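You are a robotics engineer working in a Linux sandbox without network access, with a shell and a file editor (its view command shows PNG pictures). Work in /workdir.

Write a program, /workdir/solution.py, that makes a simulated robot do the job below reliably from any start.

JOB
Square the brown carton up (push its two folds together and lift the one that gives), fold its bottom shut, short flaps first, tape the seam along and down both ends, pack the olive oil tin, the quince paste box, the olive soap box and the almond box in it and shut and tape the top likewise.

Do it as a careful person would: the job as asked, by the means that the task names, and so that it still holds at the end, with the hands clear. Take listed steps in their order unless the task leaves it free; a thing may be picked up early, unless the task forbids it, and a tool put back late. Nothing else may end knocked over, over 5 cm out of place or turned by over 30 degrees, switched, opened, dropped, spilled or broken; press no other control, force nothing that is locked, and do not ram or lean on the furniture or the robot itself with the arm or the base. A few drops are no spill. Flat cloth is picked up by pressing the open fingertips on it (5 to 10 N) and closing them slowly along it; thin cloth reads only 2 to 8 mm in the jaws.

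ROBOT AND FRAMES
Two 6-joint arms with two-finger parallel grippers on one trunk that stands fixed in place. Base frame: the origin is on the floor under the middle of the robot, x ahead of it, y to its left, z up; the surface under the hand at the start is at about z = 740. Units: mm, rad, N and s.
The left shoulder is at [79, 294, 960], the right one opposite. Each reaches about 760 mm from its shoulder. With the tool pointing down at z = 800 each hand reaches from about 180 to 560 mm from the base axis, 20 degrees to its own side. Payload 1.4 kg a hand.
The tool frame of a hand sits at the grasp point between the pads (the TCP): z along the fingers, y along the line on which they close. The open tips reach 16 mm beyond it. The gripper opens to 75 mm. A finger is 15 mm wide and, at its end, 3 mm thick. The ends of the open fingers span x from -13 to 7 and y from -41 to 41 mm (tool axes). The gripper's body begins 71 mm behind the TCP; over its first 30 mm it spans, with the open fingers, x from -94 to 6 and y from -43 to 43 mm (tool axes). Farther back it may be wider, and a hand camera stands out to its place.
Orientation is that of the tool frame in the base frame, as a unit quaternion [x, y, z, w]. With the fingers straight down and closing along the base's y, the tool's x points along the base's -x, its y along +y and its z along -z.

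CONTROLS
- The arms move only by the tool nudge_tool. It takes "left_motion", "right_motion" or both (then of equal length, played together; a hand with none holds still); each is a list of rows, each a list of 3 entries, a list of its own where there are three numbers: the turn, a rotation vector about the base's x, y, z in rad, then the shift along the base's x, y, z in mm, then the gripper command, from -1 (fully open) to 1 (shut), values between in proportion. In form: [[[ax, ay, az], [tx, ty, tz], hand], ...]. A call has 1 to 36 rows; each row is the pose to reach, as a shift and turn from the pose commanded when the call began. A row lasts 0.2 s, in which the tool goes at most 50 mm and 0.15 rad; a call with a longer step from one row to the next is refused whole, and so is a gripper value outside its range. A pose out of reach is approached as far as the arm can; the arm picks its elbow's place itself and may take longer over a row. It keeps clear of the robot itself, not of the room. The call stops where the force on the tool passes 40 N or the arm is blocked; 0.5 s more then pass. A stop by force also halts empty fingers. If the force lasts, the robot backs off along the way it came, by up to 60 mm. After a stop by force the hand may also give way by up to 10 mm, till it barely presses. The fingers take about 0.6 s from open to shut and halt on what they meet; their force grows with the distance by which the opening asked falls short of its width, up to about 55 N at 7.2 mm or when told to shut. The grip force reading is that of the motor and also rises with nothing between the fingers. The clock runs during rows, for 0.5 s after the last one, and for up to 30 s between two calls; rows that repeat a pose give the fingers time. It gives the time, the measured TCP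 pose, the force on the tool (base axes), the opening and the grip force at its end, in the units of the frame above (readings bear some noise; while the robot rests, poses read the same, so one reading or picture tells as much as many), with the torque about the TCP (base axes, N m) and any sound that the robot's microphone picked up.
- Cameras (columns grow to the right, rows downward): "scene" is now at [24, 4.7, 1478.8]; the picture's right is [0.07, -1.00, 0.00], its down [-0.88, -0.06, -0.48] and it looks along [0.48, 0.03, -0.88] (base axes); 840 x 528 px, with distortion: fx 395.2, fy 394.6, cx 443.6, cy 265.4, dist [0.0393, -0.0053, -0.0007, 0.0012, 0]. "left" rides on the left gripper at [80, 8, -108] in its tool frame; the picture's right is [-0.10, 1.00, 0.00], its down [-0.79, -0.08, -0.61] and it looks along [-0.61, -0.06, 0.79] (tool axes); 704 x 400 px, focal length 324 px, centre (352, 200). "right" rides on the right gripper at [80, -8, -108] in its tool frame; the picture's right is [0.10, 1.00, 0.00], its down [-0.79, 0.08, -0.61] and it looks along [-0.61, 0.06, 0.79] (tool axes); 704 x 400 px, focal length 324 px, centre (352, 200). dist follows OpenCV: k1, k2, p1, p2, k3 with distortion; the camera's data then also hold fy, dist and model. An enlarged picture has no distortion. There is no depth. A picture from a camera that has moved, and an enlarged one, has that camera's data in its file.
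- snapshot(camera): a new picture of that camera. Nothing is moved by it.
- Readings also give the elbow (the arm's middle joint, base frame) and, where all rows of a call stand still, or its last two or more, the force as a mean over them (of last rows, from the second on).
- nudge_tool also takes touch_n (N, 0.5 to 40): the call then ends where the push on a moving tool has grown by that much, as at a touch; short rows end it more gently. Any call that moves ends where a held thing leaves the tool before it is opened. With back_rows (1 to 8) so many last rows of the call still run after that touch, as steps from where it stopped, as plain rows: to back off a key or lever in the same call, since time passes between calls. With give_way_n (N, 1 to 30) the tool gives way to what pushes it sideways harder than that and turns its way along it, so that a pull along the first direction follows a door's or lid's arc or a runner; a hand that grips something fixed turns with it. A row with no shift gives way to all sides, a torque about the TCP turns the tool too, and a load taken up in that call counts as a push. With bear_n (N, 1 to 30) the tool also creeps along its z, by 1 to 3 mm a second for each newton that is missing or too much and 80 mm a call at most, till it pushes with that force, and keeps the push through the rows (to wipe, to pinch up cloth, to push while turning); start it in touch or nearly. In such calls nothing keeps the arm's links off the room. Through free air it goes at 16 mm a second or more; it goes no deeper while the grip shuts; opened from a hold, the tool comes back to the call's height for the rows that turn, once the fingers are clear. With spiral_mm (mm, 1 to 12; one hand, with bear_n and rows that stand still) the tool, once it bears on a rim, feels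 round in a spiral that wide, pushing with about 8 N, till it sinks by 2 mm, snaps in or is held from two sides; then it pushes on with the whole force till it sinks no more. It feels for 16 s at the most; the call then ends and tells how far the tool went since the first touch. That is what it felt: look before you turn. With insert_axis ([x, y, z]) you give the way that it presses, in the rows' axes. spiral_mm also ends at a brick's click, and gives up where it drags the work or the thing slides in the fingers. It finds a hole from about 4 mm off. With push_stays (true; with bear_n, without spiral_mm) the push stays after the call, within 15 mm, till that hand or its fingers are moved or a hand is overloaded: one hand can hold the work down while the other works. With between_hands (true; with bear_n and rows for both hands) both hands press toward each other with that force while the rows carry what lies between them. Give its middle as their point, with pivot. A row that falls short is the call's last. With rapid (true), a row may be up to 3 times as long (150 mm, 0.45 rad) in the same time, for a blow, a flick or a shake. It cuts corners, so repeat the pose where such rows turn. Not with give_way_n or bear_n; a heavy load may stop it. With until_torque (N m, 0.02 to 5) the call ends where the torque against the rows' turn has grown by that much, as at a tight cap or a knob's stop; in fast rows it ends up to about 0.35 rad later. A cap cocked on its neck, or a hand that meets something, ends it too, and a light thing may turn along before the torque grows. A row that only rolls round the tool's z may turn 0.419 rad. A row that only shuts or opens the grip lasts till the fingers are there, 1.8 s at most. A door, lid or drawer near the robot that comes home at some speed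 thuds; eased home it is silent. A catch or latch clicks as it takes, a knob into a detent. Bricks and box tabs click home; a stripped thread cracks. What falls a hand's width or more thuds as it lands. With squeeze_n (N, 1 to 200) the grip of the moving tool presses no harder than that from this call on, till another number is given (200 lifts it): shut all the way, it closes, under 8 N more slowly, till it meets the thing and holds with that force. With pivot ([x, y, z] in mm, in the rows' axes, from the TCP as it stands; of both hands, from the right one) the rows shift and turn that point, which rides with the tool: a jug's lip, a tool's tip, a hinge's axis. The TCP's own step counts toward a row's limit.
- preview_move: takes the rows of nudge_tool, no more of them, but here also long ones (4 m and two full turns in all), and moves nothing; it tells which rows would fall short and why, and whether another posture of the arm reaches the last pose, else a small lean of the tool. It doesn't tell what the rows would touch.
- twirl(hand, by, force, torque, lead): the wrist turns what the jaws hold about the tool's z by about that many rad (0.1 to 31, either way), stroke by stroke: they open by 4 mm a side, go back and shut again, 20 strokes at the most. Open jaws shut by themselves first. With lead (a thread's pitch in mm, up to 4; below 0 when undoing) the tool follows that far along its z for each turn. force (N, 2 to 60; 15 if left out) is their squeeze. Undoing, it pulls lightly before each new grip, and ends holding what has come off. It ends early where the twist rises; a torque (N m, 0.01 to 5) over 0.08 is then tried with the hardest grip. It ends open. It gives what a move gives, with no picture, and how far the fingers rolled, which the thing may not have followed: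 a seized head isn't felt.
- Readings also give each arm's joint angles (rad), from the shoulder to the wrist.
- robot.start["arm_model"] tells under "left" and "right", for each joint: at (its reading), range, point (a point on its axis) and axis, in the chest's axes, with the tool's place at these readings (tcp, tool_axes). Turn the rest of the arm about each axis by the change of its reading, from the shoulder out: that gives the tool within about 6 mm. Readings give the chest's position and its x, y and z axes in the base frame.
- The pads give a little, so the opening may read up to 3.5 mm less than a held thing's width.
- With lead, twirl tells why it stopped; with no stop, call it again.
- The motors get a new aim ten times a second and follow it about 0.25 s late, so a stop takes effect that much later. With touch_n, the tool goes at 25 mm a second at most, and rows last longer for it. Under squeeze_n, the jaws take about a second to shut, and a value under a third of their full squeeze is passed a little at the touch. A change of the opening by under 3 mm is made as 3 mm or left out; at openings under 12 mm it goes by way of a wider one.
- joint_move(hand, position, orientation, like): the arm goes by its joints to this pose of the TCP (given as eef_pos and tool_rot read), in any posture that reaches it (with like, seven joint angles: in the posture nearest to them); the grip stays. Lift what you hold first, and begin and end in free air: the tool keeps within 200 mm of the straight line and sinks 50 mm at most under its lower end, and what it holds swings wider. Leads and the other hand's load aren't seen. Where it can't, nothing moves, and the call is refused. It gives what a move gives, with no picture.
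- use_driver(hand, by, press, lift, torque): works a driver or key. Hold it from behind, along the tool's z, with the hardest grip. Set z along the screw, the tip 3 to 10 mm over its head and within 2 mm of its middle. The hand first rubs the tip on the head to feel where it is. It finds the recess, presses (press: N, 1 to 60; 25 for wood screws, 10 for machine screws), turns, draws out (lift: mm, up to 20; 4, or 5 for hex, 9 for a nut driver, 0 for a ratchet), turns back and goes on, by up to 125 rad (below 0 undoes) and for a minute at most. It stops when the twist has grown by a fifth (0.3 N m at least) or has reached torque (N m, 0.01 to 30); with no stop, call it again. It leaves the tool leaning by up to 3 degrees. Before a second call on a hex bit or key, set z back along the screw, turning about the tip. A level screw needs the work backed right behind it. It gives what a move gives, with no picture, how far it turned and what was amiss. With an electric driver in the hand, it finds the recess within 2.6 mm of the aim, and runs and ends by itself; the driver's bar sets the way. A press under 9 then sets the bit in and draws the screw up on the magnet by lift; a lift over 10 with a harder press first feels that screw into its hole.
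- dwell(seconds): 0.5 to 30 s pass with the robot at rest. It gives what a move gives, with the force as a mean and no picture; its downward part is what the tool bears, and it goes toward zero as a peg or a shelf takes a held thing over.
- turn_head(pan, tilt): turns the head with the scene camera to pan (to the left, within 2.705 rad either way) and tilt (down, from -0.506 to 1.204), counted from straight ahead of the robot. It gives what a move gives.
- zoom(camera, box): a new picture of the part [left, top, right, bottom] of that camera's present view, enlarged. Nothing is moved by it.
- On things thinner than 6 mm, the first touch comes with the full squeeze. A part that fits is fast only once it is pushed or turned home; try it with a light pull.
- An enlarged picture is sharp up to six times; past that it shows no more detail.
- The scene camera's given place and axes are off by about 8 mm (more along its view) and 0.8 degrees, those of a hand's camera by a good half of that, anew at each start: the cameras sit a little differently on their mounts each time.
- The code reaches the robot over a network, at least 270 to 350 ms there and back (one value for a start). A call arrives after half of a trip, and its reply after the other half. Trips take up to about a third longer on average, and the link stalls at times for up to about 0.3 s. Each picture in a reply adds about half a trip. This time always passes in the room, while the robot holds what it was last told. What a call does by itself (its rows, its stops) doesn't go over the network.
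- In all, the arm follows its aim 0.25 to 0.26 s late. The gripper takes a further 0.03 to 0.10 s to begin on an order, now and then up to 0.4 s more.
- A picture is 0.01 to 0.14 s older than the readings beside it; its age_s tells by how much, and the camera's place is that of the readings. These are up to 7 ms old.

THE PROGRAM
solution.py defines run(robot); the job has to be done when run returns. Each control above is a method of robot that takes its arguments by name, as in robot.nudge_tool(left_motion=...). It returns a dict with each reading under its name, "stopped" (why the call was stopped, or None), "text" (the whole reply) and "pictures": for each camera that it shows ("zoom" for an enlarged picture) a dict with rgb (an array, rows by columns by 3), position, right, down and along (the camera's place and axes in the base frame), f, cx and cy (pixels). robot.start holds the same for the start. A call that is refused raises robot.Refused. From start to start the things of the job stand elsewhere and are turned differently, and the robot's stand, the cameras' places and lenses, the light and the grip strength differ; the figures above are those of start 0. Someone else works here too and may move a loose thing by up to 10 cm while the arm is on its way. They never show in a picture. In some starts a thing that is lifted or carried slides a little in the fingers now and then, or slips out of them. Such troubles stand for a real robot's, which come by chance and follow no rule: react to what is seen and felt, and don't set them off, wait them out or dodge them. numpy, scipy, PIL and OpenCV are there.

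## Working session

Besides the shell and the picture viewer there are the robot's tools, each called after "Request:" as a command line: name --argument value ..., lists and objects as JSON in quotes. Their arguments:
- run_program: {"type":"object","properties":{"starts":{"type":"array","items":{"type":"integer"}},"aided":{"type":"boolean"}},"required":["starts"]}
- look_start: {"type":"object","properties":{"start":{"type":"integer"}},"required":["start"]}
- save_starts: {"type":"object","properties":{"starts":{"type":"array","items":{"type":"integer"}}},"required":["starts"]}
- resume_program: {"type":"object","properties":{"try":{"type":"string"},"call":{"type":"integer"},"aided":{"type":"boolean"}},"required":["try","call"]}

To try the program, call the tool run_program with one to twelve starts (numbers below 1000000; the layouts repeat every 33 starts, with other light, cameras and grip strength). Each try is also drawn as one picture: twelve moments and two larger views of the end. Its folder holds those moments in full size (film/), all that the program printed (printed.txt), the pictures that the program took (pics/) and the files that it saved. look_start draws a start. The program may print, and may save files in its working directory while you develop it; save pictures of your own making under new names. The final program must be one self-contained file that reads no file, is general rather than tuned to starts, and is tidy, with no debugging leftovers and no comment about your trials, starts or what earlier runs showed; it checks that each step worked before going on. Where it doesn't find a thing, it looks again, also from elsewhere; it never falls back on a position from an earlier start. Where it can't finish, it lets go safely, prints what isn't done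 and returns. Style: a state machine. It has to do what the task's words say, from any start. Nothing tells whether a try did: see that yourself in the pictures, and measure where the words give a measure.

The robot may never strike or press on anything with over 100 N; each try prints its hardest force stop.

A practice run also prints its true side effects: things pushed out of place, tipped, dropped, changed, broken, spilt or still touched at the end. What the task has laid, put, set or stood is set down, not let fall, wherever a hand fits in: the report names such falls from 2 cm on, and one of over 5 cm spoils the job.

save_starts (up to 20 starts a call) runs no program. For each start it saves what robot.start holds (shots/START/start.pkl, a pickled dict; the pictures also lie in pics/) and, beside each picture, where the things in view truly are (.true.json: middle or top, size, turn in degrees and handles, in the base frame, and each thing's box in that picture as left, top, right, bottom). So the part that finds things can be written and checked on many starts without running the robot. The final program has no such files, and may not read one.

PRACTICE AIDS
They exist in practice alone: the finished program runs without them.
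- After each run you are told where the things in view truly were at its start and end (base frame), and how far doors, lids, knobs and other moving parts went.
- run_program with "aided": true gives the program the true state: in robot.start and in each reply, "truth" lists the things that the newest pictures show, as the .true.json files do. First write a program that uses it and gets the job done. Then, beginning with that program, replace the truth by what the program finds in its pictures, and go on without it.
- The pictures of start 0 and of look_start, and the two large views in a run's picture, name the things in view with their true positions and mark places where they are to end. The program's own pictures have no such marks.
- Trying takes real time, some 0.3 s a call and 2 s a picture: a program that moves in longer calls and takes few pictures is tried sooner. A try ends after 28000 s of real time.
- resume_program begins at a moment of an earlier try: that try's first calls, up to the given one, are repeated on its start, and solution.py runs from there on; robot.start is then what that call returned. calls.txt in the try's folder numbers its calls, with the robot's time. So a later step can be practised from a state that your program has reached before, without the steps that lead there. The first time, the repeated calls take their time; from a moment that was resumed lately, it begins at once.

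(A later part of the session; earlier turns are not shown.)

Request:
run_program --starts '[48,49,50,51,52,53,54,55,56,57,58,59]' --aided true

```text
start 48: the program ran to its end; ended at 1014 s after 424 calls; force stops 0; side effects: none; picture: runs/130_start48/film.png
truly, at the start (base frame, mm): brown carton middle [499.0, -145.0, 742.0], turned -78.0 degrees; olive oil tin middle [472.0, 95.0, 759.0], turned -105.0 degrees; brown carton inside top [456.0, -154.0, 818.0], turned -78.0 degrees; quince paste box middle [337.0, 92.0, 756.0], turned -58.0 degrees; olive soap box middle [465.0, 252.0, 755.0], turned 21.0 degrees; almond box middle [669.0, 17.0, 759.0], turned 164.0 degrees; brown carton left bottom flap middle [409.0, -128.0, 748.0], turned to 0.0 degrees (shut 90.0, open 0.0); brown carton front bottom flap middle [412.0, -163.0, 742.0], turned to 0.0 degrees (shut 90.0, open 0.0); brown carton left wall middle [492.0, -110.0, 748.0], turned to 2.0 degrees (shut 90.0, open 0.0); brown carton back bottom flap middle [443.0, -310.0, 751.0], turned to 0.0 degrees (shut 90.0, open 0.0); spindle block middle [400.0, 788.0, 755.0], turned -90.0 degrees; brown carton back wall middle [530.0, -291.0, 751.0], turned to 178.0 degrees (shut 90.0, open 0.0); brown carton left top flap middle [575.0, -93.0, 748.0], turned to 0.0 degrees (shut 90.0, open 0.0); brown carton front top flap middle [586.0, -126.0, 742.0], turned to 0.0 degrees (shut 90.0, open 0.0); steel press disc middle [560.0, 796.0, 806.0], turned 0.0 degrees; brown carton back top flap middle [617.0, -273.0, 751.0], turned to 0.0 degrees (shut 90.0, open 0.0)
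truly, at the end (base frame, mm): brown carton middle [436.0, -176.0, 866.0], turned -19.0 degrees; olive oil tin middle [447.0, 328.0, 759.0], turned 88.0 degrees; brown carton inside top [461.0, -104.0, 911.0], turned -19.0 degrees; quince paste box middle [327.0, 345.0, 756.0], turned -1.0 degrees; olive soap box middle [349.0, 261.0, 755.0], turned 0.0 degrees; almond box middle [551.0, 328.0, 759.0], turned -170.0 degrees; green tape gun middle [524.0, -512.0, 769.0], turned 31.0 degrees; spindle block middle [400.0, 788.0, 755.0], turned -90.0 degrees; steel press disc middle [560.0, 796.0, 806.0], turned 0.0 degrees
truly, parts that move: brown carton left bottom flap turns from 90 (shut) to 0 (open) degrees: 0 at the start, -0.7 to 162.9 on the way, 93.8 at the end; brown carton front bottom flap turns from 90 (shut) to 0 (open) degrees: 0 at the start, 0 to 90.4 on the way, 90.3 at the end; brown carton left wall turns from 90 (shut) to 0 (open) degrees: 2 at the start, 2 to 135 on the way, 87.4 at the end; brown carton back bottom flap turns from 90 (shut) to 0 (open) degrees: 0 at the start, 0 to 90.4 on the way, 90.4 at the end; brown carton back wall turns from 90 (shut) to 0 (open) degrees: 178 at the start, 45 to 178 on the way, 92.6 at the end; brown carton left top flap turns from 90 (shut) to 0 (open) degrees: 0 at the start, 0 to 0.7 on the way, 0.6 at the end; brown carton front top flap turns from 90 (shut) to 0 (open) degrees: 0 at the start, -0.9 to 5 on the way, 0.2 at the end; brown carton back top flap turns from 90 (shut) to 0 (open) degrees: 0 at the start, 0 to 2.9 on the way, 0.1 at the end

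start 49: the program ran to its end; ended at 495 s after 231 calls; force stops 0; side effects: none; picture: runs/130_start49/film.png
truly, at the start (base frame, mm): brown carton middle [506.0, -241.0, 742.0], turned -57.0 degrees; olive oil tin middle [441.0, 41.0, 759.0], turned 102.0 degrees; brown carton inside top [469.0, -266.0, 818.0], turned -57.0 degrees; quince paste box middle [452.0, 245.0, 756.0], turned -177.0 degrees; olive soap box middle [577.0, 193.0, 755.0], turned 56.0 degrees; almond box middle [715.0, 23.0, 759.0], turned -134.0 degrees; brown carton left bottom flap middle [416.0, -259.0, 748.0], turned to 0.0 degrees (shut 90.0, open 0.0); brown carton front bottom flap middle [432.0, -290.0, 742.0], turned to 0.0 degrees (shut 90.0, open 0.0); brown carton left wall middle [487.0, -212.0, 748.0], turned to 2.0 degrees (shut 90.0, open 0.0); brown carton left top flap middle [558.0, -165.0, 748.0], turned to 0.0 degrees (shut 90.0, open 0.0); brown carton front top flap middle [581.0, -193.0, 742.0], turned to 0.0 degrees (shut 90.0, open 0.0); brown carton back bottom flap middle [514.0, -415.0, 751.0], turned to 0.0 degrees (shut 90.0, open 0.0); brown carton back wall middle [589.0, -367.0, 751.0], turned to 178.0 degrees (shut 90.0, open 0.0); brown carton back top flap middle [663.0, -318.0, 751.0], turned to 0.0 degrees (shut 90.0, open 0.0)
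truly, at the end (base frame, mm): brown carton middle [386.0, -144.0, 866.0], turned -31.0 degrees; olive oil tin middle [433.0, 267.0, 759.0], turned 180.0 degrees; brown carton inside top [425.0, -78.0, 911.0], turned -31.0 degrees; quince paste box middle [441.0, 378.0, 756.0], turned -180.0 degrees; olive soap box middle [539.0, 339.0, 755.0], turned 72.0 degrees; almond box middle [704.0, 269.0, 759.0], turned -113.0 degrees; spindle block middle [500.0, 788.0, 755.0], turned -90.0 degrees; green tape gun middle [622.0, -690.0, 786.0], turned 34.0 degrees; brown carton front bottom flap middle [401.0, -119.0, 942.0], turned to 49.5 degrees (shut 90.0, open 0.0)
truly, parts that move: brown carton left bottom flap turns from 90 (shut) to 0 (open) degrees: 0 at the start, -1.2 to 161.7 on the way, 94 at the end; brown carton front bottom flap turns from 90 (shut) to 0 (open) degrees: 0 at the start, 0 to 90.4 on the way, 49.5 at the end; brown carton left wall turns from 90 (shut) to 0 (open) degrees: 2 at the start, 2 to 135 on the way, 87.4 at the end; brown carton left top flap turns from 90 (shut) to 0 (open) degrees: 0 at the start, 0 to 0.7 on the way, 0.7 at the end; brown carton front top flap turns from 90 (shut) to 0 (open) degrees: 0 at the start, -0.3 to 3.7 on the way, 1.4 at the end; brown carton back bottom flap turns from 90 (shut) to 0 (open) degrees: 0 at the start, 0 to 82 on the way, 47.8 at the end; brown carton back wall turns from 90 (shut) to 0 (open) degrees: 178 at the start, 45 to 178 on the way, 92.6 at the end; brown carton back top flap turns from 90 (shut) to 0 (open) degrees: 0 at the start, 0 to 4 on the way, 1.6 at the end

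start 50: the program ran to its end; ended at 813 s after 318 calls; force stops 0; side effects: none; picture: runs/130_start50/film.png
truly, at the start (base frame, mm): brown carton middle [403.0, -172.0, 742.0], turned -74.0 degrees; olive oil tin middle [617.0, 110.0, 759.0], turned 156.0 degrees; brown carton inside top [360.0, -184.0, 818.0], turned -74.0 degrees; quince paste box middle [430.0, 83.0, 756.0], turned 163.0 degrees; olive soap box middle [545.0, -17.0, 755.0], turned 139.0 degrees; almond box middle [625.0, -142.0, 759.0], turned 114.0 degrees; brown carton back bottom flap middle [358.0, -340.0, 751.0], turned to 0.0 degrees (shut 90.0, open 0.0); brown carton back wall middle [443.0, -316.0, 751.0], turned to 178.0 degrees (shut 90.0, open 0.0); brown carton front bottom flap middle [317.0, -196.0, 742.0], turned to 0.0 degrees (shut 90.0, open 0.0); brown carton left bottom flap middle [311.0, -161.0, 748.0], turned to 0.0 degrees (shut 90.0, open 0.0); brown carton back top flap middle [529.0, -292.0, 751.0], turned to 0.0 degrees (shut 90.0, open 0.0); brown carton left wall middle [393.0, -138.0, 748.0], turned to 2.0 degrees (shut 90.0, open 0.0); brown carton front top flap middle [488.0, -148.0, 742.0], turned to 0.0 degrees (shut 90.0, open 0.0); brown carton left top flap middle [475.0, -115.0, 748.0], turned to 0.0 degrees (shut 90.0, open 0.0); spindle block middle [450.0, 738.0, 755.0], turned -90.0 degrees
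truly, at the end (base frame, mm): brown carton middle [383.0, -141.0, 866.0], turned -29.0 degrees; olive oil tin middle [559.0, 291.0, 759.0], turned 158.0 degrees; brown carton inside top [421.0, -74.0, 911.0], turned -29.0 degrees; quince paste box middle [333.0, 313.0, 756.0], turned -91.0 degrees; olive soap box middle [432.0, 296.0, 755.0], turned 171.0 degrees; almond box middle [690.0, 248.0, 759.0], turned 148.0 degrees; spindle block middle [450.0, 738.0, 755.0], turned -90.0 degrees; steel press disc middle [610.0, 746.0, 806.0], turned 0.0 degrees; brown carton front bottom flap middle [386.0, -136.0, 955.0], turned to 8.0 degrees (shut 90.0, open 0.0)
truly, parts that move: brown carton back bottom flap turns from 90 (shut) to 0 (open) degrees: 0 at the start, -3 to 90.3 on the way, 53.3 at the end; brown carton back wall turns from 90 (shut) to 0 (open) degrees: 178 at the start, 45 to 178 on the way, 92.6 at the end; brown carton front bottom flap turns from 90 (shut) to 0 (open) degrees: 0 at the start, -6.3 to 79.2 on the way, 8 at the end; brown carton left bottom flap turns from 90 (shut) to 0 (open) degrees: 0 at the start, -0.1 to 162.3 on the way, 94.1 at the end; brown carton back top flap turns from 90 (shut) to 0 (open) degrees: 0 at the start, -0.3 to 6.4 on the way, 0.7 at the end; brown carton left wall turns from 90 (shut) to 0 (open) degrees: 2 at the start, 2 to 135 on the way, 87.4 at the end; brown carton front top flap turns from 90 (shut) to 0 (open) degrees: 0 at the start, -5.6 to 4.8 on the way, -0.6 at the end; brown carton left top flap turns from 90 (shut) to 0 (open) degrees: 0 at the start, 0 to 0.1 on the way, 0 at the end

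start 51: the program ran to its end; ended at 1097 s after 430 calls; force stops 0; side effects: none; picture: runs/130_start51/film.png
truly, at the start (base frame, mm): brown carton middle [368.0, -74.0, 742.0], turned -62.0 degrees; olive oil tin middle [395.0, 156.0, 759.0], turned -20.0 degrees; brown carton inside top [329.0, -95.0, 818.0], turned -62.0 degrees; quince paste box middle [441.0, 341.0, 756.0], turned -77.0 degrees; olive soap box middle [638.0, 110.0, 755.0], turned 31.0 degrees; almond box middle [631.0, 262.0, 759.0], turned -4.0 degrees; brown carton left bottom flap middle [277.0, -83.0, 748.0], turned to 0.0 degrees (shut 90.0, open 0.0); brown carton front bottom flap middle [290.0, -116.0, 742.0], turned to 0.0 degrees (shut 90.0, open 0.0); brown carton left wall middle [352.0, -43.0, 748.0], turned to 2.0 degrees (shut 90.0, open 0.0); brown carton back bottom flap middle [360.0, -248.0, 751.0], turned to 0.0 degrees (shut 90.0, open 0.0); brown carton left top flap middle [427.0, -3.0, 748.0], turned to 0.0 degrees (shut 90.0, open 0.0); brown carton front top flap middle [447.0, -32.0, 742.0], turned to 0.0 degrees (shut 90.0, open 0.0); brown carton back wall middle [439.0, -206.0, 751.0], turned to 178.0 degrees (shut 90.0, open 0.0); brown carton back top flap middle [517.0, -164.0, 751.0], turned to 0.0 degrees (shut 90.0, open 0.0)
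truly, at the end (base frame, mm): brown carton middle [497.0, 4.0, 792.0], turned -37.0 degrees; olive oil tin middle [434.0, -102.0, 766.0], turned -38.0 degrees; brown carton inside top [451.0, -57.0, 748.0], turned -37.0 degrees; quince paste box middle [485.0, -31.0, 762.0], turned -37.0 degrees; olive soap box middle [501.0, -103.0, 793.0], turned -26.0 degrees; almond box middle [491.0, -33.0, 805.0], turned -37.0 degrees; green tape gun middle [529.0, -442.0, 769.0], turned 35.0 degrees
truly, parts that move: brown carton left bottom flap turns from 90 (shut) to 0 (open) degrees: 0 at the start, -1.7 to 163.8 on the way, 89.7 at the end; brown carton front bottom flap turns from 90 (shut) to 0 (open) degrees: 0 at the start, -3.3 to 90.4 on the way, 90 at the end; brown carton left wall turns from 90 (shut) to 0 (open) degrees: 2 at the start, 2 to 135 on the way, 87.4 at the end; brown carton back bottom flap turns from 90 (shut) to 0 (open) degrees: 0 at the start, -2.9 to 90.4 on the way, 90 at the end; brown carton left top flap turns from 90 (shut) to 0 (open) degrees: 0 at the start, -0.5 to 162.6 on the way, 94.1 at the end; brown carton front top flap turns from 90 (shut) to 0 (open) degrees: 0 at the start, -0.8 to 90.4 on the way, 90.3 at the end; brown carton back wall turns from 90 (shut) to 0 (open) degrees: 178 at the start, 45 to 178 on the way, 92.6 at the end; brown carton back top flap turns from 90 (shut) to 0 (open) degrees: 0 at the start, -6.4 to 90.3 on the way, 90.3 at the end

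start 52: the program ran to its end; ended at 1099 s after 436 calls; force stops 0; side effects: parcel soap was dropped, not set down; olive soap box was let fall 14 cm into its place; picture: runs/130_start52/film.png
truly, at the start (base frame, mm): brown carton middle [442.0, -222.0, 742.0], turned -10.0 degrees; olive oil tin middle [370.0, 86.0, 759.0], turned 179.0 degrees; brown carton inside top [434.0, -266.0, 818.0], turned -10.0 degrees; quince paste box middle [456.0, 183.0, 756.0], turned 2.0 degrees; olive soap box middle [496.0, 20.0, 755.0], turned 129.0 degrees; almond box middle [610.0, 126.0, 759.0], turned 71.0 degrees; brown carton left wall middle [408.0, -216.0, 748.0], turned to 2.0 degrees (shut 90.0, open 0.0); brown carton left top flap middle [422.0, -132.0, 748.0], turned to 0.0 degrees (shut 90.0, open 0.0); brown carton left bottom flap middle [393.0, -299.0, 748.0], turned to 0.0 degrees (shut 90.0, open 0.0); brown carton front top flap middle [458.0, -134.0, 742.0], turned to 0.0 degrees (shut 90.0, open 0.0); brown carton front bottom flap middle [427.0, -309.0, 742.0], turned to 0.0 degrees (shut 90.0, open 0.0); brown carton back wall middle [590.0, -248.0, 751.0], turned to 178.0 degrees (shut 90.0, open 0.0); brown carton back top flap middle [605.0, -160.0, 751.0], turned to 0.0 degrees (shut 90.0, open 0.0); brown carton back bottom flap middle [574.0, -335.0, 751.0], turned to 0.0 degrees (shut 90.0, open 0.0); spindle block middle [400.0, 788.0, 755.0], turned -90.0 degrees
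truly, at the end (base frame, mm): brown carton middle [558.0, -149.0, 792.0], turned -100.0 degrees; olive oil tin middle [443.0, -134.0, 766.0], turned 84.0 degrees; quince paste box middle [523.0, -153.0, 762.0], turned -97.0 degrees; olive soap box middle [467.0, -142.0, 800.0], turned 80.0 degrees; almond box middle [528.0, -146.0, 796.0], turned -100.0 degrees; green tape gun middle [541.0, -503.0, 769.0], turned 26.0 degrees; spindle block middle [400.0, 788.0, 755.0], turned -90.0 degrees; brown carton right top flap middle [467.0, -216.0, 858.0], turned to 61.1 degrees (shut 90.0, open 0.0); brown carton right wall middle [463.0, -249.0, 792.0], turned to 87.6 degrees (shut 90.0, open 0.0); steel press disc middle [560.0, 796.0, 806.0], turned 0.0 degrees
truly, parts that move: brown carton left wall turns from 90 (shut) to 0 (open) degrees: 2 at the start, 2 to 135 on the way, 87.6 at the end; brown carton left top flap turns from 90 (shut) to 0 (open) degrees: 0 at the start, 0 to 28.9 on the way, 13.5 at the end; brown carton left bottom flap turns from 90 (shut) to 0 (open) degrees: 0 at the start, -2.4 to 164.2 on the way, 89.7 at the end; brown carton front top flap turns from 90 (shut) to 0 (open) degrees: 0 at the start, -7.1 to 5.3 on the way, 1.1 at the end; brown carton front bottom flap turns from 90 (shut) to 0 (open) degrees: 0 at the start, -4.1 to 90.5 on the way, 90 at the end; brown carton back wall turns from 90 (shut) to 0 (open) degrees: 178 at the start, 45 to 178 on the way, 92.4 at the end; brown carton back top flap turns from 90 (shut) to 0 (open) degrees: 0 at the start, -1.6 to 7.3 on the way, 1 at the end; brown carton back bottom flap turns from 90 (shut) to 0 (open) degrees: 0 at the start, -4.5 to 90.4 on the way, 90 at the end

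start 53: the program ran to its end; ended at 646 s after 256 calls; force stops 0; side effects: none; picture: runs/130_start53/film.png
truly, at the start (base frame, mm): brown carton middle [451.0, -89.0, 742.0], turned -108.0 degrees; olive oil tin middle [436.0, 326.0, 759.0], turned 39.0 degrees; brown carton inside top [408.0, -75.0, 818.0], turned -108.0 degrees; quince paste box middle [487.0, 105.0, 756.0], turned 17.0 degrees; olive soap box middle [334.0, 181.0, 755.0], turned 107.0 degrees; almond box middle [703.0, 215.0, 759.0], turned -68.0 degrees; brown carton front bottom flap middle [366.0, -62.0, 742.0], turned to 0.0 degrees (shut 90.0, open 0.0); brown carton left bottom flap middle [380.0, -30.0, 748.0], turned to 0.0 degrees (shut 90.0, open 0.0); brown carton back bottom flap middle [321.0, -205.0, 751.0], turned to 0.0 degrees (shut 90.0, open 0.0); brown carton left wall middle [461.0, -55.0, 748.0], turned to 2.0 degrees (shut 90.0, open 0.0); brown carton back wall middle [405.0, -232.0, 751.0], turned to 178.0 degrees (shut 90.0, open 0.0); brown carton left top flap middle [542.0, -81.0, 748.0], turned to 0.0 degrees (shut 90.0, open 0.0); brown carton front top flap middle [535.0, -116.0, 742.0], turned to 0.0 degrees (shut 90.0, open 0.0); brown carton back top flap middle [490.0, -259.0, 751.0], turned to 0.0 degrees (shut 90.0, open 0.0)
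truly, at the end (base frame, mm): brown carton middle [370.0, -154.0, 866.0], turned -29.0 degrees; olive oil tin middle [436.0, 326.0, 759.0], turned 39.0 degrees; brown carton inside top [407.0, -87.0, 911.0], turned -29.0 degrees; quince paste box middle [441.0, 441.0, 756.0], turned 1.0 degrees; olive soap box middle [332.0, 253.0, 755.0], turned 180.0 degrees; almond box middle [556.0, 368.0, 759.0], turned -52.0 degrees; green tape gun middle [461.0, -528.0, 769.0], turned 23.0 degrees; brown carton front bottom flap middle [375.0, -145.0, 954.0], turned to 15.4 degrees (shut 90.0, open 0.0)
truly, parts that move: brown carton front bottom flap turns from 90 (shut) to 0 (open) degrees: 0 at the start, -2.2 to 41.9 on the way, 15.4 at the end; brown carton left bottom flap turns from 90 (shut) to 0 (open) degrees: 0 at the start, 0 to 162.1 on the way, 94.2 at the end; brown carton back bottom flap turns from 90 (shut) to 0 (open) degrees: 0 at the start, -2.6 to 90.4 on the way, 53.2 at the end; brown carton left wall turns from 90 (shut) to 0 (open) degrees: 2 at the start, 2 to 135 on the way, 87.4 at the end; brown carton back wall turns from 90 (shut) to 0 (open) degrees: 178 at the start, 45 to 178 on the way, 92.6 at the end; brown carton left top flap turns from 90 (shut) to 0 (open) degrees: 0 at the start, 0 to 0 on the way, -0 at the end; brown carton front top flap turns from 90 (shut) to 0 (open) degrees: 0 at the start, -1.5 to 8.4 on the way, 1.1 at the end; brown carton back top flap turns from 90 (shut) to 0 (open) degrees: 0 at the start, 0 to 4.5 on the way, 0.8 at the end

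start 54: the program ran to its end; ended at 368 s after 143 calls; force stops 0; side effects: none; picture: runs/130_start54/film.png
truly, at the start (base frame, mm): brown carton middle [481.0, -228.0, 742.0], turned -98.0 degrees; olive oil tin middle [393.0, -3.0, 759.0], turned -172.0 degrees; brown carton inside top [437.0, -223.0, 818.0], turned -98.0 degrees; quince paste box middle [425.0, 149.0, 756.0], turned -42.0 degrees; olive soap box middle [530.0, -22.0, 755.0], turned 94.0 degrees; almond box middle [621.0, 23.0, 759.0], turned -94.0 degrees; brown carton front bottom flap middle [393.0, -217.0, 742.0], turned to 0.0 degrees (shut 90.0, open 0.0); brown carton left bottom flap middle [401.0, -183.0, 748.0], turned to 0.0 degrees (shut 90.0, open 0.0); brown carton back bottom flap middle [373.0, -365.0, 751.0], turned to 0.0 degrees (shut 90.0, open 0.0); brown carton left wall middle [486.0, -194.0, 748.0], turned to 2.0 degrees (shut 90.0, open 0.0); brown carton back wall middle [461.0, -377.0, 751.0], turned to 178.0 degrees (shut 90.0, open 0.0); brown carton left top flap middle [570.0, -205.0, 748.0], turned to 0.0 degrees (shut 90.0, open 0.0); brown carton front top flap middle [569.0, -240.0, 742.0], turned to 0.0 degrees (shut 90.0, open 0.0); brown carton back top flap middle [550.0, -389.0, 751.0], turned to 0.0 degrees (shut 90.0, open 0.0)
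truly, at the end (base frame, mm): brown carton middle [481.0, -228.0, 742.0], turned -98.0 degrees; olive oil tin middle [394.0, -16.0, 759.0], turned -172.0 degrees; brown carton inside top [437.0, -223.0, 818.0], turned -98.0 degrees; quince paste box middle [335.0, 225.0, 756.0], turned 3.0 degrees; olive soap box middle [650.0, 253.0, 755.0], turned 124.0 degrees; almond box middle [472.0, 293.0, 759.0], turned -69.0 degrees; brown carton back bottom flap middle [373.0, -365.0, 751.0], turned to 0.0 degrees (shut 90.0, open 0.0); spindle block middle [400.0, 738.0, 755.0], turned -90.0 degrees; brown carton back wall middle [461.0, -377.0, 751.0], turned to 178.0 degrees (shut 90.0, open 0.0); steel press disc middle [560.0, 746.0, 806.0], turned 0.0 degrees; green tape gun middle [569.0, -625.0, 769.0], turned -11.0 degrees; brown carton back top flap middle [550.0, -389.0, 751.0], turned to 0.0 degrees (shut 90.0, open 0.0); woven press mat middle [560.0, 798.0, 806.0], turned 0.0 degrees; brown carton front bottom flap middle [393.0, -217.0, 742.0], turned to 0.0 degrees (shut 90.0, open 0.0)
truly, parts that move: brown carton front bottom flap turns from 90 (shut) to 0 (open) degrees: 0 at the start, 0 to 0 on the way, 0 at the end; brown carton left bottom flap turns from 90 (shut) to 0 (open) degrees: 0 at the start, 0 to 0 on the way, 0 at the end; brown carton back bottom flap turns from 90 (shut) to 0 (open) degrees: 0 at the start, 0 to 0 on the way, 0 at the end; brown carton left wall turns from 90 (shut) to 0 (open) degrees: 2 at the start, 2 to 2 on the way, 2 at the end; brown carton back wall turns from 90 (shut) to 0 (open) degrees: 178 at the start, 178 to 178 on the way, 178 at the end; brown carton left top flap turns from 90 (shut) to 0 (open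) degrees: 0 at the start, 0 to 0 on the way, 0 at the end; brown carton front top flap turns from 90 (shut) to 0 (open) degrees: 0 at the start, 0 to 0 on the way, 0 at the end; brown carton back top flap turns from 90 (shut) to 0 (open) degrees: 0 at the start, 0 to 0 on the way, 0 at the end

start 55: the program ran to its end; ended at 1084 s after 438 calls; force stops 0; side effects: none; picture: runs/130_start55/film.png
truly, at the start (base frame, mm): brown carton middle [462.0, -104.0, 742.0], turned -73.0 degrees; olive oil tin middle [455.0, 107.0, 759.0], turned -118.0 degrees; brown carton inside top [420.0, -117.0, 818.0], turned -73.0 degrees; quince paste box middle [678.0, 207.0, 756.0], turned -84.0 degrees; olive soap box middle [604.0, 51.0, 755.0], turned 16.0 degrees; almond box middle [562.0, 264.0, 759.0], turned -84.0 degrees; brown carton left bottom flap middle [371.0, -96.0, 748.0], turned to 0.0 degrees (shut 90.0, open 0.0); brown carton front bottom flap middle [377.0, -130.0, 742.0], turned to 0.0 degrees (shut 90.0, open 0.0); brown carton left wall middle [452.0, -71.0, 748.0], turned to 2.0 degrees (shut 90.0, open 0.0); brown carton back bottom flap middle [421.0, -274.0, 751.0], turned to 0.0 degrees (shut 90.0, open 0.0); brown carton back wall middle [506.0, -248.0, 751.0], turned to 178.0 degrees (shut 90.0, open 0.0); brown carton left top flap middle [533.0, -46.0, 748.0], turned to 0.0 degrees (shut 90.0, open 0.0); brown carton front top flap middle [547.0, -79.0, 742.0], turned to 0.0 degrees (shut 90.0, open 0.0); brown carton back top flap middle [591.0, -222.0, 751.0], turned to 0.0 degrees (shut 90.0, open 0.0)
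truly, at the end (base frame, mm): brown carton middle [501.0, 7.0, 792.0], turned -39.0 degrees; olive oil tin middle [437.0, -101.0, 766.0], turned 141.0 degrees; brown carton inside top [453.0, -53.0, 748.0], turned -39.0 degrees; quince paste box middle [501.0, -34.0, 762.0], turned -36.0 degrees; olive soap box middle [474.0, -79.0, 793.0], turned -39.0 degrees; almond box middle [509.0, -37.0, 798.0], turned -39.0 degrees
truly, parts that move: brown carton left bottom flap turns from 90 (shut) to 0 (open) degrees: 0 at the start, -0.9 to 163.5 on the way, 89.7 at the end; brown carton front bottom flap turns from 90 (shut) to 0 (open) degrees: 0 at the start, -3.4 to 90.4 on the way, 90 at the end; brown carton left wall turns from 90 (shut) to 0 (open) degrees: 2 at the start, 2 to 135 on the way, 87.4 at the end; brown carton back bottom flap turns from 90 (shut) to 0 (open) degrees: 0 at the start, -3.5 to 90.4 on the way, 90 at the end; brown carton back wall turns from 90 (shut) to 0 (open) degrees: 178 at the start, 45 to 178 on the way, 92.6 at the end; brown carton left top flap turns from 90 (shut) to 0 (open) degrees: 0 at the start, 0 to 163.9 on the way, 95.7 at the end; brown carton front top flap turns from 90 (shut) to 0 (open) degrees: 0 at the start, -1.1 to 80.3 on the way, 46.7 at the end; brown carton back top flap turns from 90 (shut) to 0 (open) degrees: 0 at the start, -2.8 to 90.3 on the way, 48.9 at the end

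start 56: the program ran to its end; ended at 1188 s after 483 calls; force stops 0; side effects: none; picture: runs/130_start56/film.png
truly, at the start (base frame, mm): brown carton middle [539.0, -172.0, 742.0], turned -121.0 degrees; olive oil tin middle [471.0, 26.0, 759.0], turned 180.0 degrees; brown carton inside top [501.0, -148.0, 818.0], turned -121.0 degrees; quince paste box middle [391.0, 143.0, 756.0], turned -38.0 degrees; olive soap box middle [508.0, 217.0, 755.0], turned 162.0 degrees; almond box middle [696.0, 103.0, 759.0], turned 16.0 degrees; brown carton back bottom flap middle [385.0, -253.0, 751.0], turned to 0.0 degrees (shut 90.0, open 0.0); brown carton front bottom flap middle [463.0, -125.0, 742.0], turned to 0.0 degrees (shut 90.0, open 0.0); brown carton left bottom flap middle [485.0, -97.0, 748.0], turned to 0.0 degrees (shut 90.0, open 0.0); brown carton back wall middle [461.0, -300.0, 751.0], turned to 178.0 degrees (shut 90.0, open 0.0); brown carton left wall middle [557.0, -142.0, 748.0], turned to 2.0 degrees (shut 90.0, open 0.0); brown carton back top flap middle [537.0, -346.0, 751.0], turned to 0.0 degrees (shut 90.0, open 0.0); brown carton front top flap middle [615.0, -218.0, 742.0], turned to 0.0 degrees (shut 90.0, open 0.0); brown carton left top flap middle [630.0, -186.0, 748.0], turned to 0.0 degrees (shut 90.0, open 0.0); spindle block middle [450.0, 738.0, 755.0], turned -90.0 degrees
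truly, at the end (base frame, mm): brown carton middle [507.0, 34.0, 792.0], turned -90.0 degrees; olive oil tin middle [396.0, 9.0, 766.0], turned -85.0 degrees; brown carton inside top [430.0, 34.0, 748.0], turned -90.0 degrees; quince paste box middle [476.0, 10.0, 762.0], turned -90.0 degrees; olive soap box middle [352.0, 332.0, 755.0], turned -89.0 degrees; almond box middle [389.0, 249.0, 774.0], turned -86.0 degrees; brown carton left top flap middle [430.0, 142.0, 877.0], turned to 0.5 degrees (shut 90.0, open 0.0); brown carton left wall middle [430.0, 142.0, 792.0], turned to 87.4 degrees (shut 90.0, open 0.0); brown carton left bottom flap middle [431.0, 104.0, 746.0], turned to 89.9 degrees (shut 90.0, open 0.0); brown carton back top flap middle [353.0, 27.0, 881.0], turned to 0.1 degrees (shut 90.0, open 0.0); brown carton back wall middle [353.0, 27.0, 792.0], turned to 92.6 degrees (shut 90.0, open 0.0); brown carton front top flap middle [506.0, 34.0, 881.0], turned to 0.5 degrees (shut 90.0, open 0.0); brown carton front bottom flap middle [469.0, 34.0, 742.0], turned to 90.2 degrees (shut 90.0, open 0.0); brown carton right bottom flap middle [429.0, -43.0, 746.0], turned to 89.9 degrees (shut 90.0, open 0.0); brown carton right top flap middle [430.0, -82.0, 877.0], turned to -1.4 degrees (shut 90.0, open 0.0); brown carton right wall middle [430.0, -81.0, 792.0], turned to 87.4 degrees (shut 90.0, open 0.0)
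truly, parts that move: brown carton back bottom flap turns from 90 (shut) to 0 (open) degrees: 0 at the start, -2.1 to 90.4 on the way, 90.2 at the end; brown carton front bottom flap turns from 90 (shut) to 0 (open) degrees: 0 at the start, -1.9 to 90.4 on the way, 90.2 at the end; brown carton left bottom flap turns from 90 (shut) to 0 (open) degrees: 0 at the start, -1.5 to 162.7 on the way, 89.9 at the end; brown carton back wall turns from 90 (shut) to 0 (open) degrees: 178 at the start, 45 to 178 on the way, 92.6 at the end; brown carton left wall turns from 90 (shut) to 0 (open) degrees: 2 at the start, 2 to 135 on the way, 87.4 at the end; brown carton back top flap turns from 90 (shut) to 0 (open) degrees: 0 at the start, -1.9 to 1.7 on the way, 0.1 at the end; brown carton front top flap turns from 90 (shut) to 0 (open) degrees: 0 at the start, -0.4 to 9 on the way, 0.5 at the end; brown carton left top flap turns from 90 (shut) to 0 (open) degrees: 0 at the start, 0 to 0.7 on the way, 0.5 at the end

start 57: the program ran to its end; ended at 1086 s after 410 calls; force stops 0; side effects: none; picture: runs/130_start57/film.png
truly, at the start (base frame, mm): brown carton middle [476.0, -173.0, 742.0], turned -91.0 degrees; olive oil tin middle [433.0, 90.0, 759.0], turned -55.0 degrees; brown carton inside top [431.0, -172.0, 818.0], turned -91.0 degrees; quince paste box middle [453.0, 250.0, 756.0], turned -12.0 degrees; olive soap box middle [578.0, 66.0, 755.0], turned 79.0 degrees; almond box middle [581.0, 227.0, 759.0], turned -165.0 degrees; brown carton left bottom flap middle [391.0, -136.0, 748.0], turned to 0.0 degrees (shut 90.0, open 0.0); brown carton front bottom flap middle [387.0, -171.0, 742.0], turned to 0.0 degrees (shut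 90.0, open 0.0); brown carton left wall middle [476.0, -137.0, 748.0], turned to 2.0 degrees (shut 90.0, open 0.0); brown carton back bottom flap middle [385.0, -321.0, 751.0], turned to 0.0 degrees (shut 90.0, open 0.0); brown carton back wall middle [474.0, -322.0, 751.0], turned to 178.0 degrees (shut 90.0, open 0.0); brown carton left top flap middle [561.0, -138.0, 748.0], turned to 0.0 degrees (shut 90.0, open 0.0); brown carton front top flap middle [565.0, -174.0, 742.0], turned to 0.0 degrees (shut 90.0, open 0.0); brown carton back top flap middle [563.0, -323.0, 751.0], turned to 0.0 degrees (shut 90.0, open 0.0)
truly, at the end (base frame, mm): brown carton middle [500.0, -24.0, 792.0], turned -41.0 degrees; olive oil tin middle [439.0, -136.0, 766.0], turned -41.0 degrees; brown carton inside top [450.0, -82.0, 748.0], turned -41.0 degrees; quince paste box middle [489.0, -70.0, 762.0], turned -40.0 degrees; olive soap box middle [462.0, -108.0, 797.0], turned 138.0 degrees; almond box middle [501.0, -66.0, 798.0], turned 139.0 degrees; green tape gun middle [533.0, -518.0, 769.0], turned 26.0 degrees; spindle block middle [450.0, 838.0, 755.0], turned -90.0 degrees
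truly, parts that move: brown carton left bottom flap turns from 90 (shut) to 0 (open) degrees: 0 at the start, -2.3 to 162 on the way, 89.7 at the end; brown carton front bottom flap turns from 90 (shut) to 0 (open) degrees: 0 at the start, -4.4 to 90.5 on the way, 90 at the end; brown carton left wall turns from 90 (shut) to 0 (open) degrees: 2 at the start, 2 to 135 on the way, 87.5 at the end; brown carton back bottom flap turns from 90 (shut) to 0 (open) degrees: 0 at the start, -4.8 to 90.4 on the way, 90 at the end; brown carton back wall turns from 90 (shut) to 0 (open) degrees: 178 at the start, 45 to 178 on the way, 92.5 at the end; brown carton left top flap turns from 90 (shut) to 0 (open) degrees: 0 at the start, -0.1 to 161.3 on the way, 94.2 at the end; brown carton front top flap turns from 90 (shut) to 0 (open) degrees: 0 at the start, -5.5 to 90.3 on the way, 90.3 at the end; brown carton back top flap turns from 90 (shut) to 0 (open) degrees: 0 at the start, 0 to 90.3 on the way, 90.3 at the end

start 58: the program ran to its end; ended at 430 s after 173 calls; force stops 0; side effects: none; picture: runs/130_start58/film.png
truly, at the start (base frame, mm): brown carton middle [495.0, -261.0, 742.0], turned -74.0 degrees; olive oil tin middle [456.0, -47.0, 759.0], turned 11.0 degrees; brown carton inside top [452.0, -274.0, 818.0], turned -74.0 degrees; quince paste box middle [482.0, 89.0, 756.0], turned -28.0 degrees; olive soap box middle [626.0, 33.0, 755.0], turned -169.0 degrees; almond box middle [609.0, 210.0, 759.0], turned -132.0 degrees; brown carton left bottom flap middle [404.0, -251.0, 748.0], turned to 0.0 degrees (shut 90.0, open 0.0); brown carton front bottom flap middle [410.0, -286.0, 742.0], turned to 0.0 degrees (shut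 90.0, open 0.0); brown carton left wall middle [485.0, -228.0, 748.0], turned to 2.0 degrees (shut 90.0, open 0.0); brown carton back bottom flap middle [451.0, -430.0, 751.0], turned to 0.0 degrees (shut 90.0, open 0.0); brown carton back wall middle [537.0, -405.0, 751.0], turned to 178.0 degrees (shut 90.0, open 0.0); brown carton left top flap middle [567.0, -204.0, 748.0], turned to 0.0 degrees (shut 90.0, open 0.0); brown carton front top flap middle [580.0, -237.0, 742.0], turned to 0.0 degrees (shut 90.0, open 0.0); brown carton back top flap middle [622.0, -381.0, 751.0], turned to 0.0 degrees (shut 90.0, open 0.0); spindle block middle [500.0, 738.0, 755.0], turned -90.0 degrees; green tape gun middle [561.0, -604.0, 769.0], turned 28.0 degrees
truly, at the end (base frame, mm): brown carton middle [495.0, -261.0, 742.0], turned -74.0 degrees; olive oil tin middle [456.0, -47.0, 759.0], turned 11.0 degrees; brown carton inside top [452.0, -274.0, 818.0], turned -74.0 degrees; quince paste box middle [397.0, 323.0, 756.0], turned 91.0 degrees; olive soap box middle [485.0, 293.0, 755.0], turned 91.0 degrees; almond box middle [692.0, 240.0, 759.0], turned -151.0 degrees; brown carton back bottom flap middle [451.0, -430.0, 751.0], turned to 0.0 degrees (shut 90.0, open 0.0); spindle block middle [500.0, 738.0, 755.0], turned -90.0 degrees; green tape gun middle [561.0, -604.0, 769.0], turned 28.0 degrees; brown carton back wall middle [537.0, -405.0, 751.0], turned to 178.0 degrees (shut 90.0, open 0.0); brown carton front bottom flap middle [410.0, -286.0, 742.0], turned to 0.0 degrees (shut 90.0, open 0.0); brown carton left bottom flap middle [404.0, -251.0, 748.0], turned to 0.0 degrees (shut 90.0, open 0.0)
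truly, parts that move: brown carton left bottom flap turns from 90 (shut) to 0 (open) degrees: 0 at the start, 0 to 0 on the way, 0 at the end; brown carton front bottom flap turns from 90 (shut) to 0 (open) degrees: 0 at the start, 0 to 0 on the way, 0 at the end; brown carton left wall turns from 90 (shut) to 0 (open) degrees: 2 at the start, 2 to 2 on the way, 2 at the end; brown carton back bottom flap turns from 90 (shut) to 0 (open) degrees: 0 at the start, 0 to 0 on the way, 0 at the end; brown carton back wall turns from 90 (shut) to 0 (open) degrees: 178 at the start, 178 to 178 on the way, 178 at the end; brown carton left top flap turns from 90 (shut) to 0 (open) degrees: 0 at the start, 0 to 0 on the way, 0 at the end; brown carton front top flap turns from 90 (shut) to 0 (open) degrees: 0 at the start, 0 to 0 on the way, 0 at the end; brown carton back top flap turns from 90 (shut) to 0 (open) degrees: 0 at the start, 0 to 0 on the way, 0 at the end

start 59: the program ran to its end; ended at 1038 s after 396 calls; force stops 6, the hardest at 46 N; side effects: none; picture: runs/130_start59/film.png
truly, at the start (base frame, mm): brown carton middle [418.0, -66.0, 742.0], turned -89.0 degrees; olive oil tin middle [529.0, 148.0, 759.0], turned 23.0 degrees; brown carton inside top [374.0, -67.0, 818.0], turned -89.0 degrees; quince paste box middle [401.0, 300.0, 756.0], turned -3.0 degrees; olive soap box middle [661.0, 112.0, 755.0], turned 169.0 degrees; almond box middle [633.0, 335.0, 759.0], turned 164.0 degrees; brown carton left bottom flap middle [333.0, -33.0, 748.0], turned to 0.0 degrees (shut 90.0, open 0.0); brown carton front bottom flap middle [330.0, -68.0, 742.0], turned to 0.0 degrees (shut 90.0, open 0.0); brown carton left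 wall middle [417.0, -31.0, 748.0], turned to 2.0 degrees (shut 90.0, open 0.0); brown carton back bottom flap middle [333.0, -218.0, 751.0], turned to 0.0 degrees (shut 90.0, open 0.0); brown carton back wall middle [422.0, -216.0, 751.0], turned to 178.0 degrees (shut 90.0, open 0.0); brown carton left top flap middle [502.0, -28.0, 748.0], turned to 0.0 degrees (shut 90.0, open 0.0); brown carton front top flap middle [507.0, -63.0, 742.0], turned to 0.0 degrees (shut 90.0, open 0.0); brown carton back top flap middle [511.0, -213.0, 751.0], turned to 0.0 degrees (shut 90.0, open 0.0)
truly, at the end (base frame, mm): brown carton middle [497.0, -28.0, 792.0], turned -57.0 degrees; olive oil tin middle [411.0, -112.0, 767.0], turned -54.0 degrees; brown carton inside top [432.0, -70.0, 748.0], turned -57.0 degrees; quince paste box middle [480.0, -72.0, 763.0], turned -54.0 degrees; olive soap box middle [471.0, -118.0, 798.0], turned 121.0 degrees; almond box middle [487.0, -70.0, 826.0], turned 123.0 degrees; green tape gun middle [615.0, -500.0, 769.0], turned 25.0 degrees
truly, parts that move: brown carton left bottom flap turns from 90 (shut) to 0 (open) degrees: 0 at the start, -1.5 to 160.7 on the way, 89.7 at the end; brown carton front bottom flap turns from 90 (shut) to 0 (open) degrees: 0 at the start, 0 to 90.4 on the way, 89.6 at the end; brown carton left wall turns from 90 (shut) to 0 (open) degrees: 2 at the start, 2 to 135 on the way, 87.4 at the end; brown carton back bottom flap turns from 90 (shut) to 0 (open) degrees: 0 at the start, 0 to 90.4 on the way, 89.8 at the end; brown carton back wall turns from 90 (shut) to 0 (open) degrees: 178 at the start, 45 to 178 on the way, 92.6 at the end; brown carton left top flap turns from 90 (shut) to 0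 (open) degrees: 0 at the start, 0 to 161 on the way, 93.3 at the end; brown carton front top flap turns from 90 (shut) to 0 (open) degrees: 0 at the start, -1 to 21.6 on the way, 7.5 at the end; brown carton back top flap turns from 90 (shut) to 0 (open) degrees: 0 at the start, -2.5 to 2.6 on the way, -0.6 at the end
```

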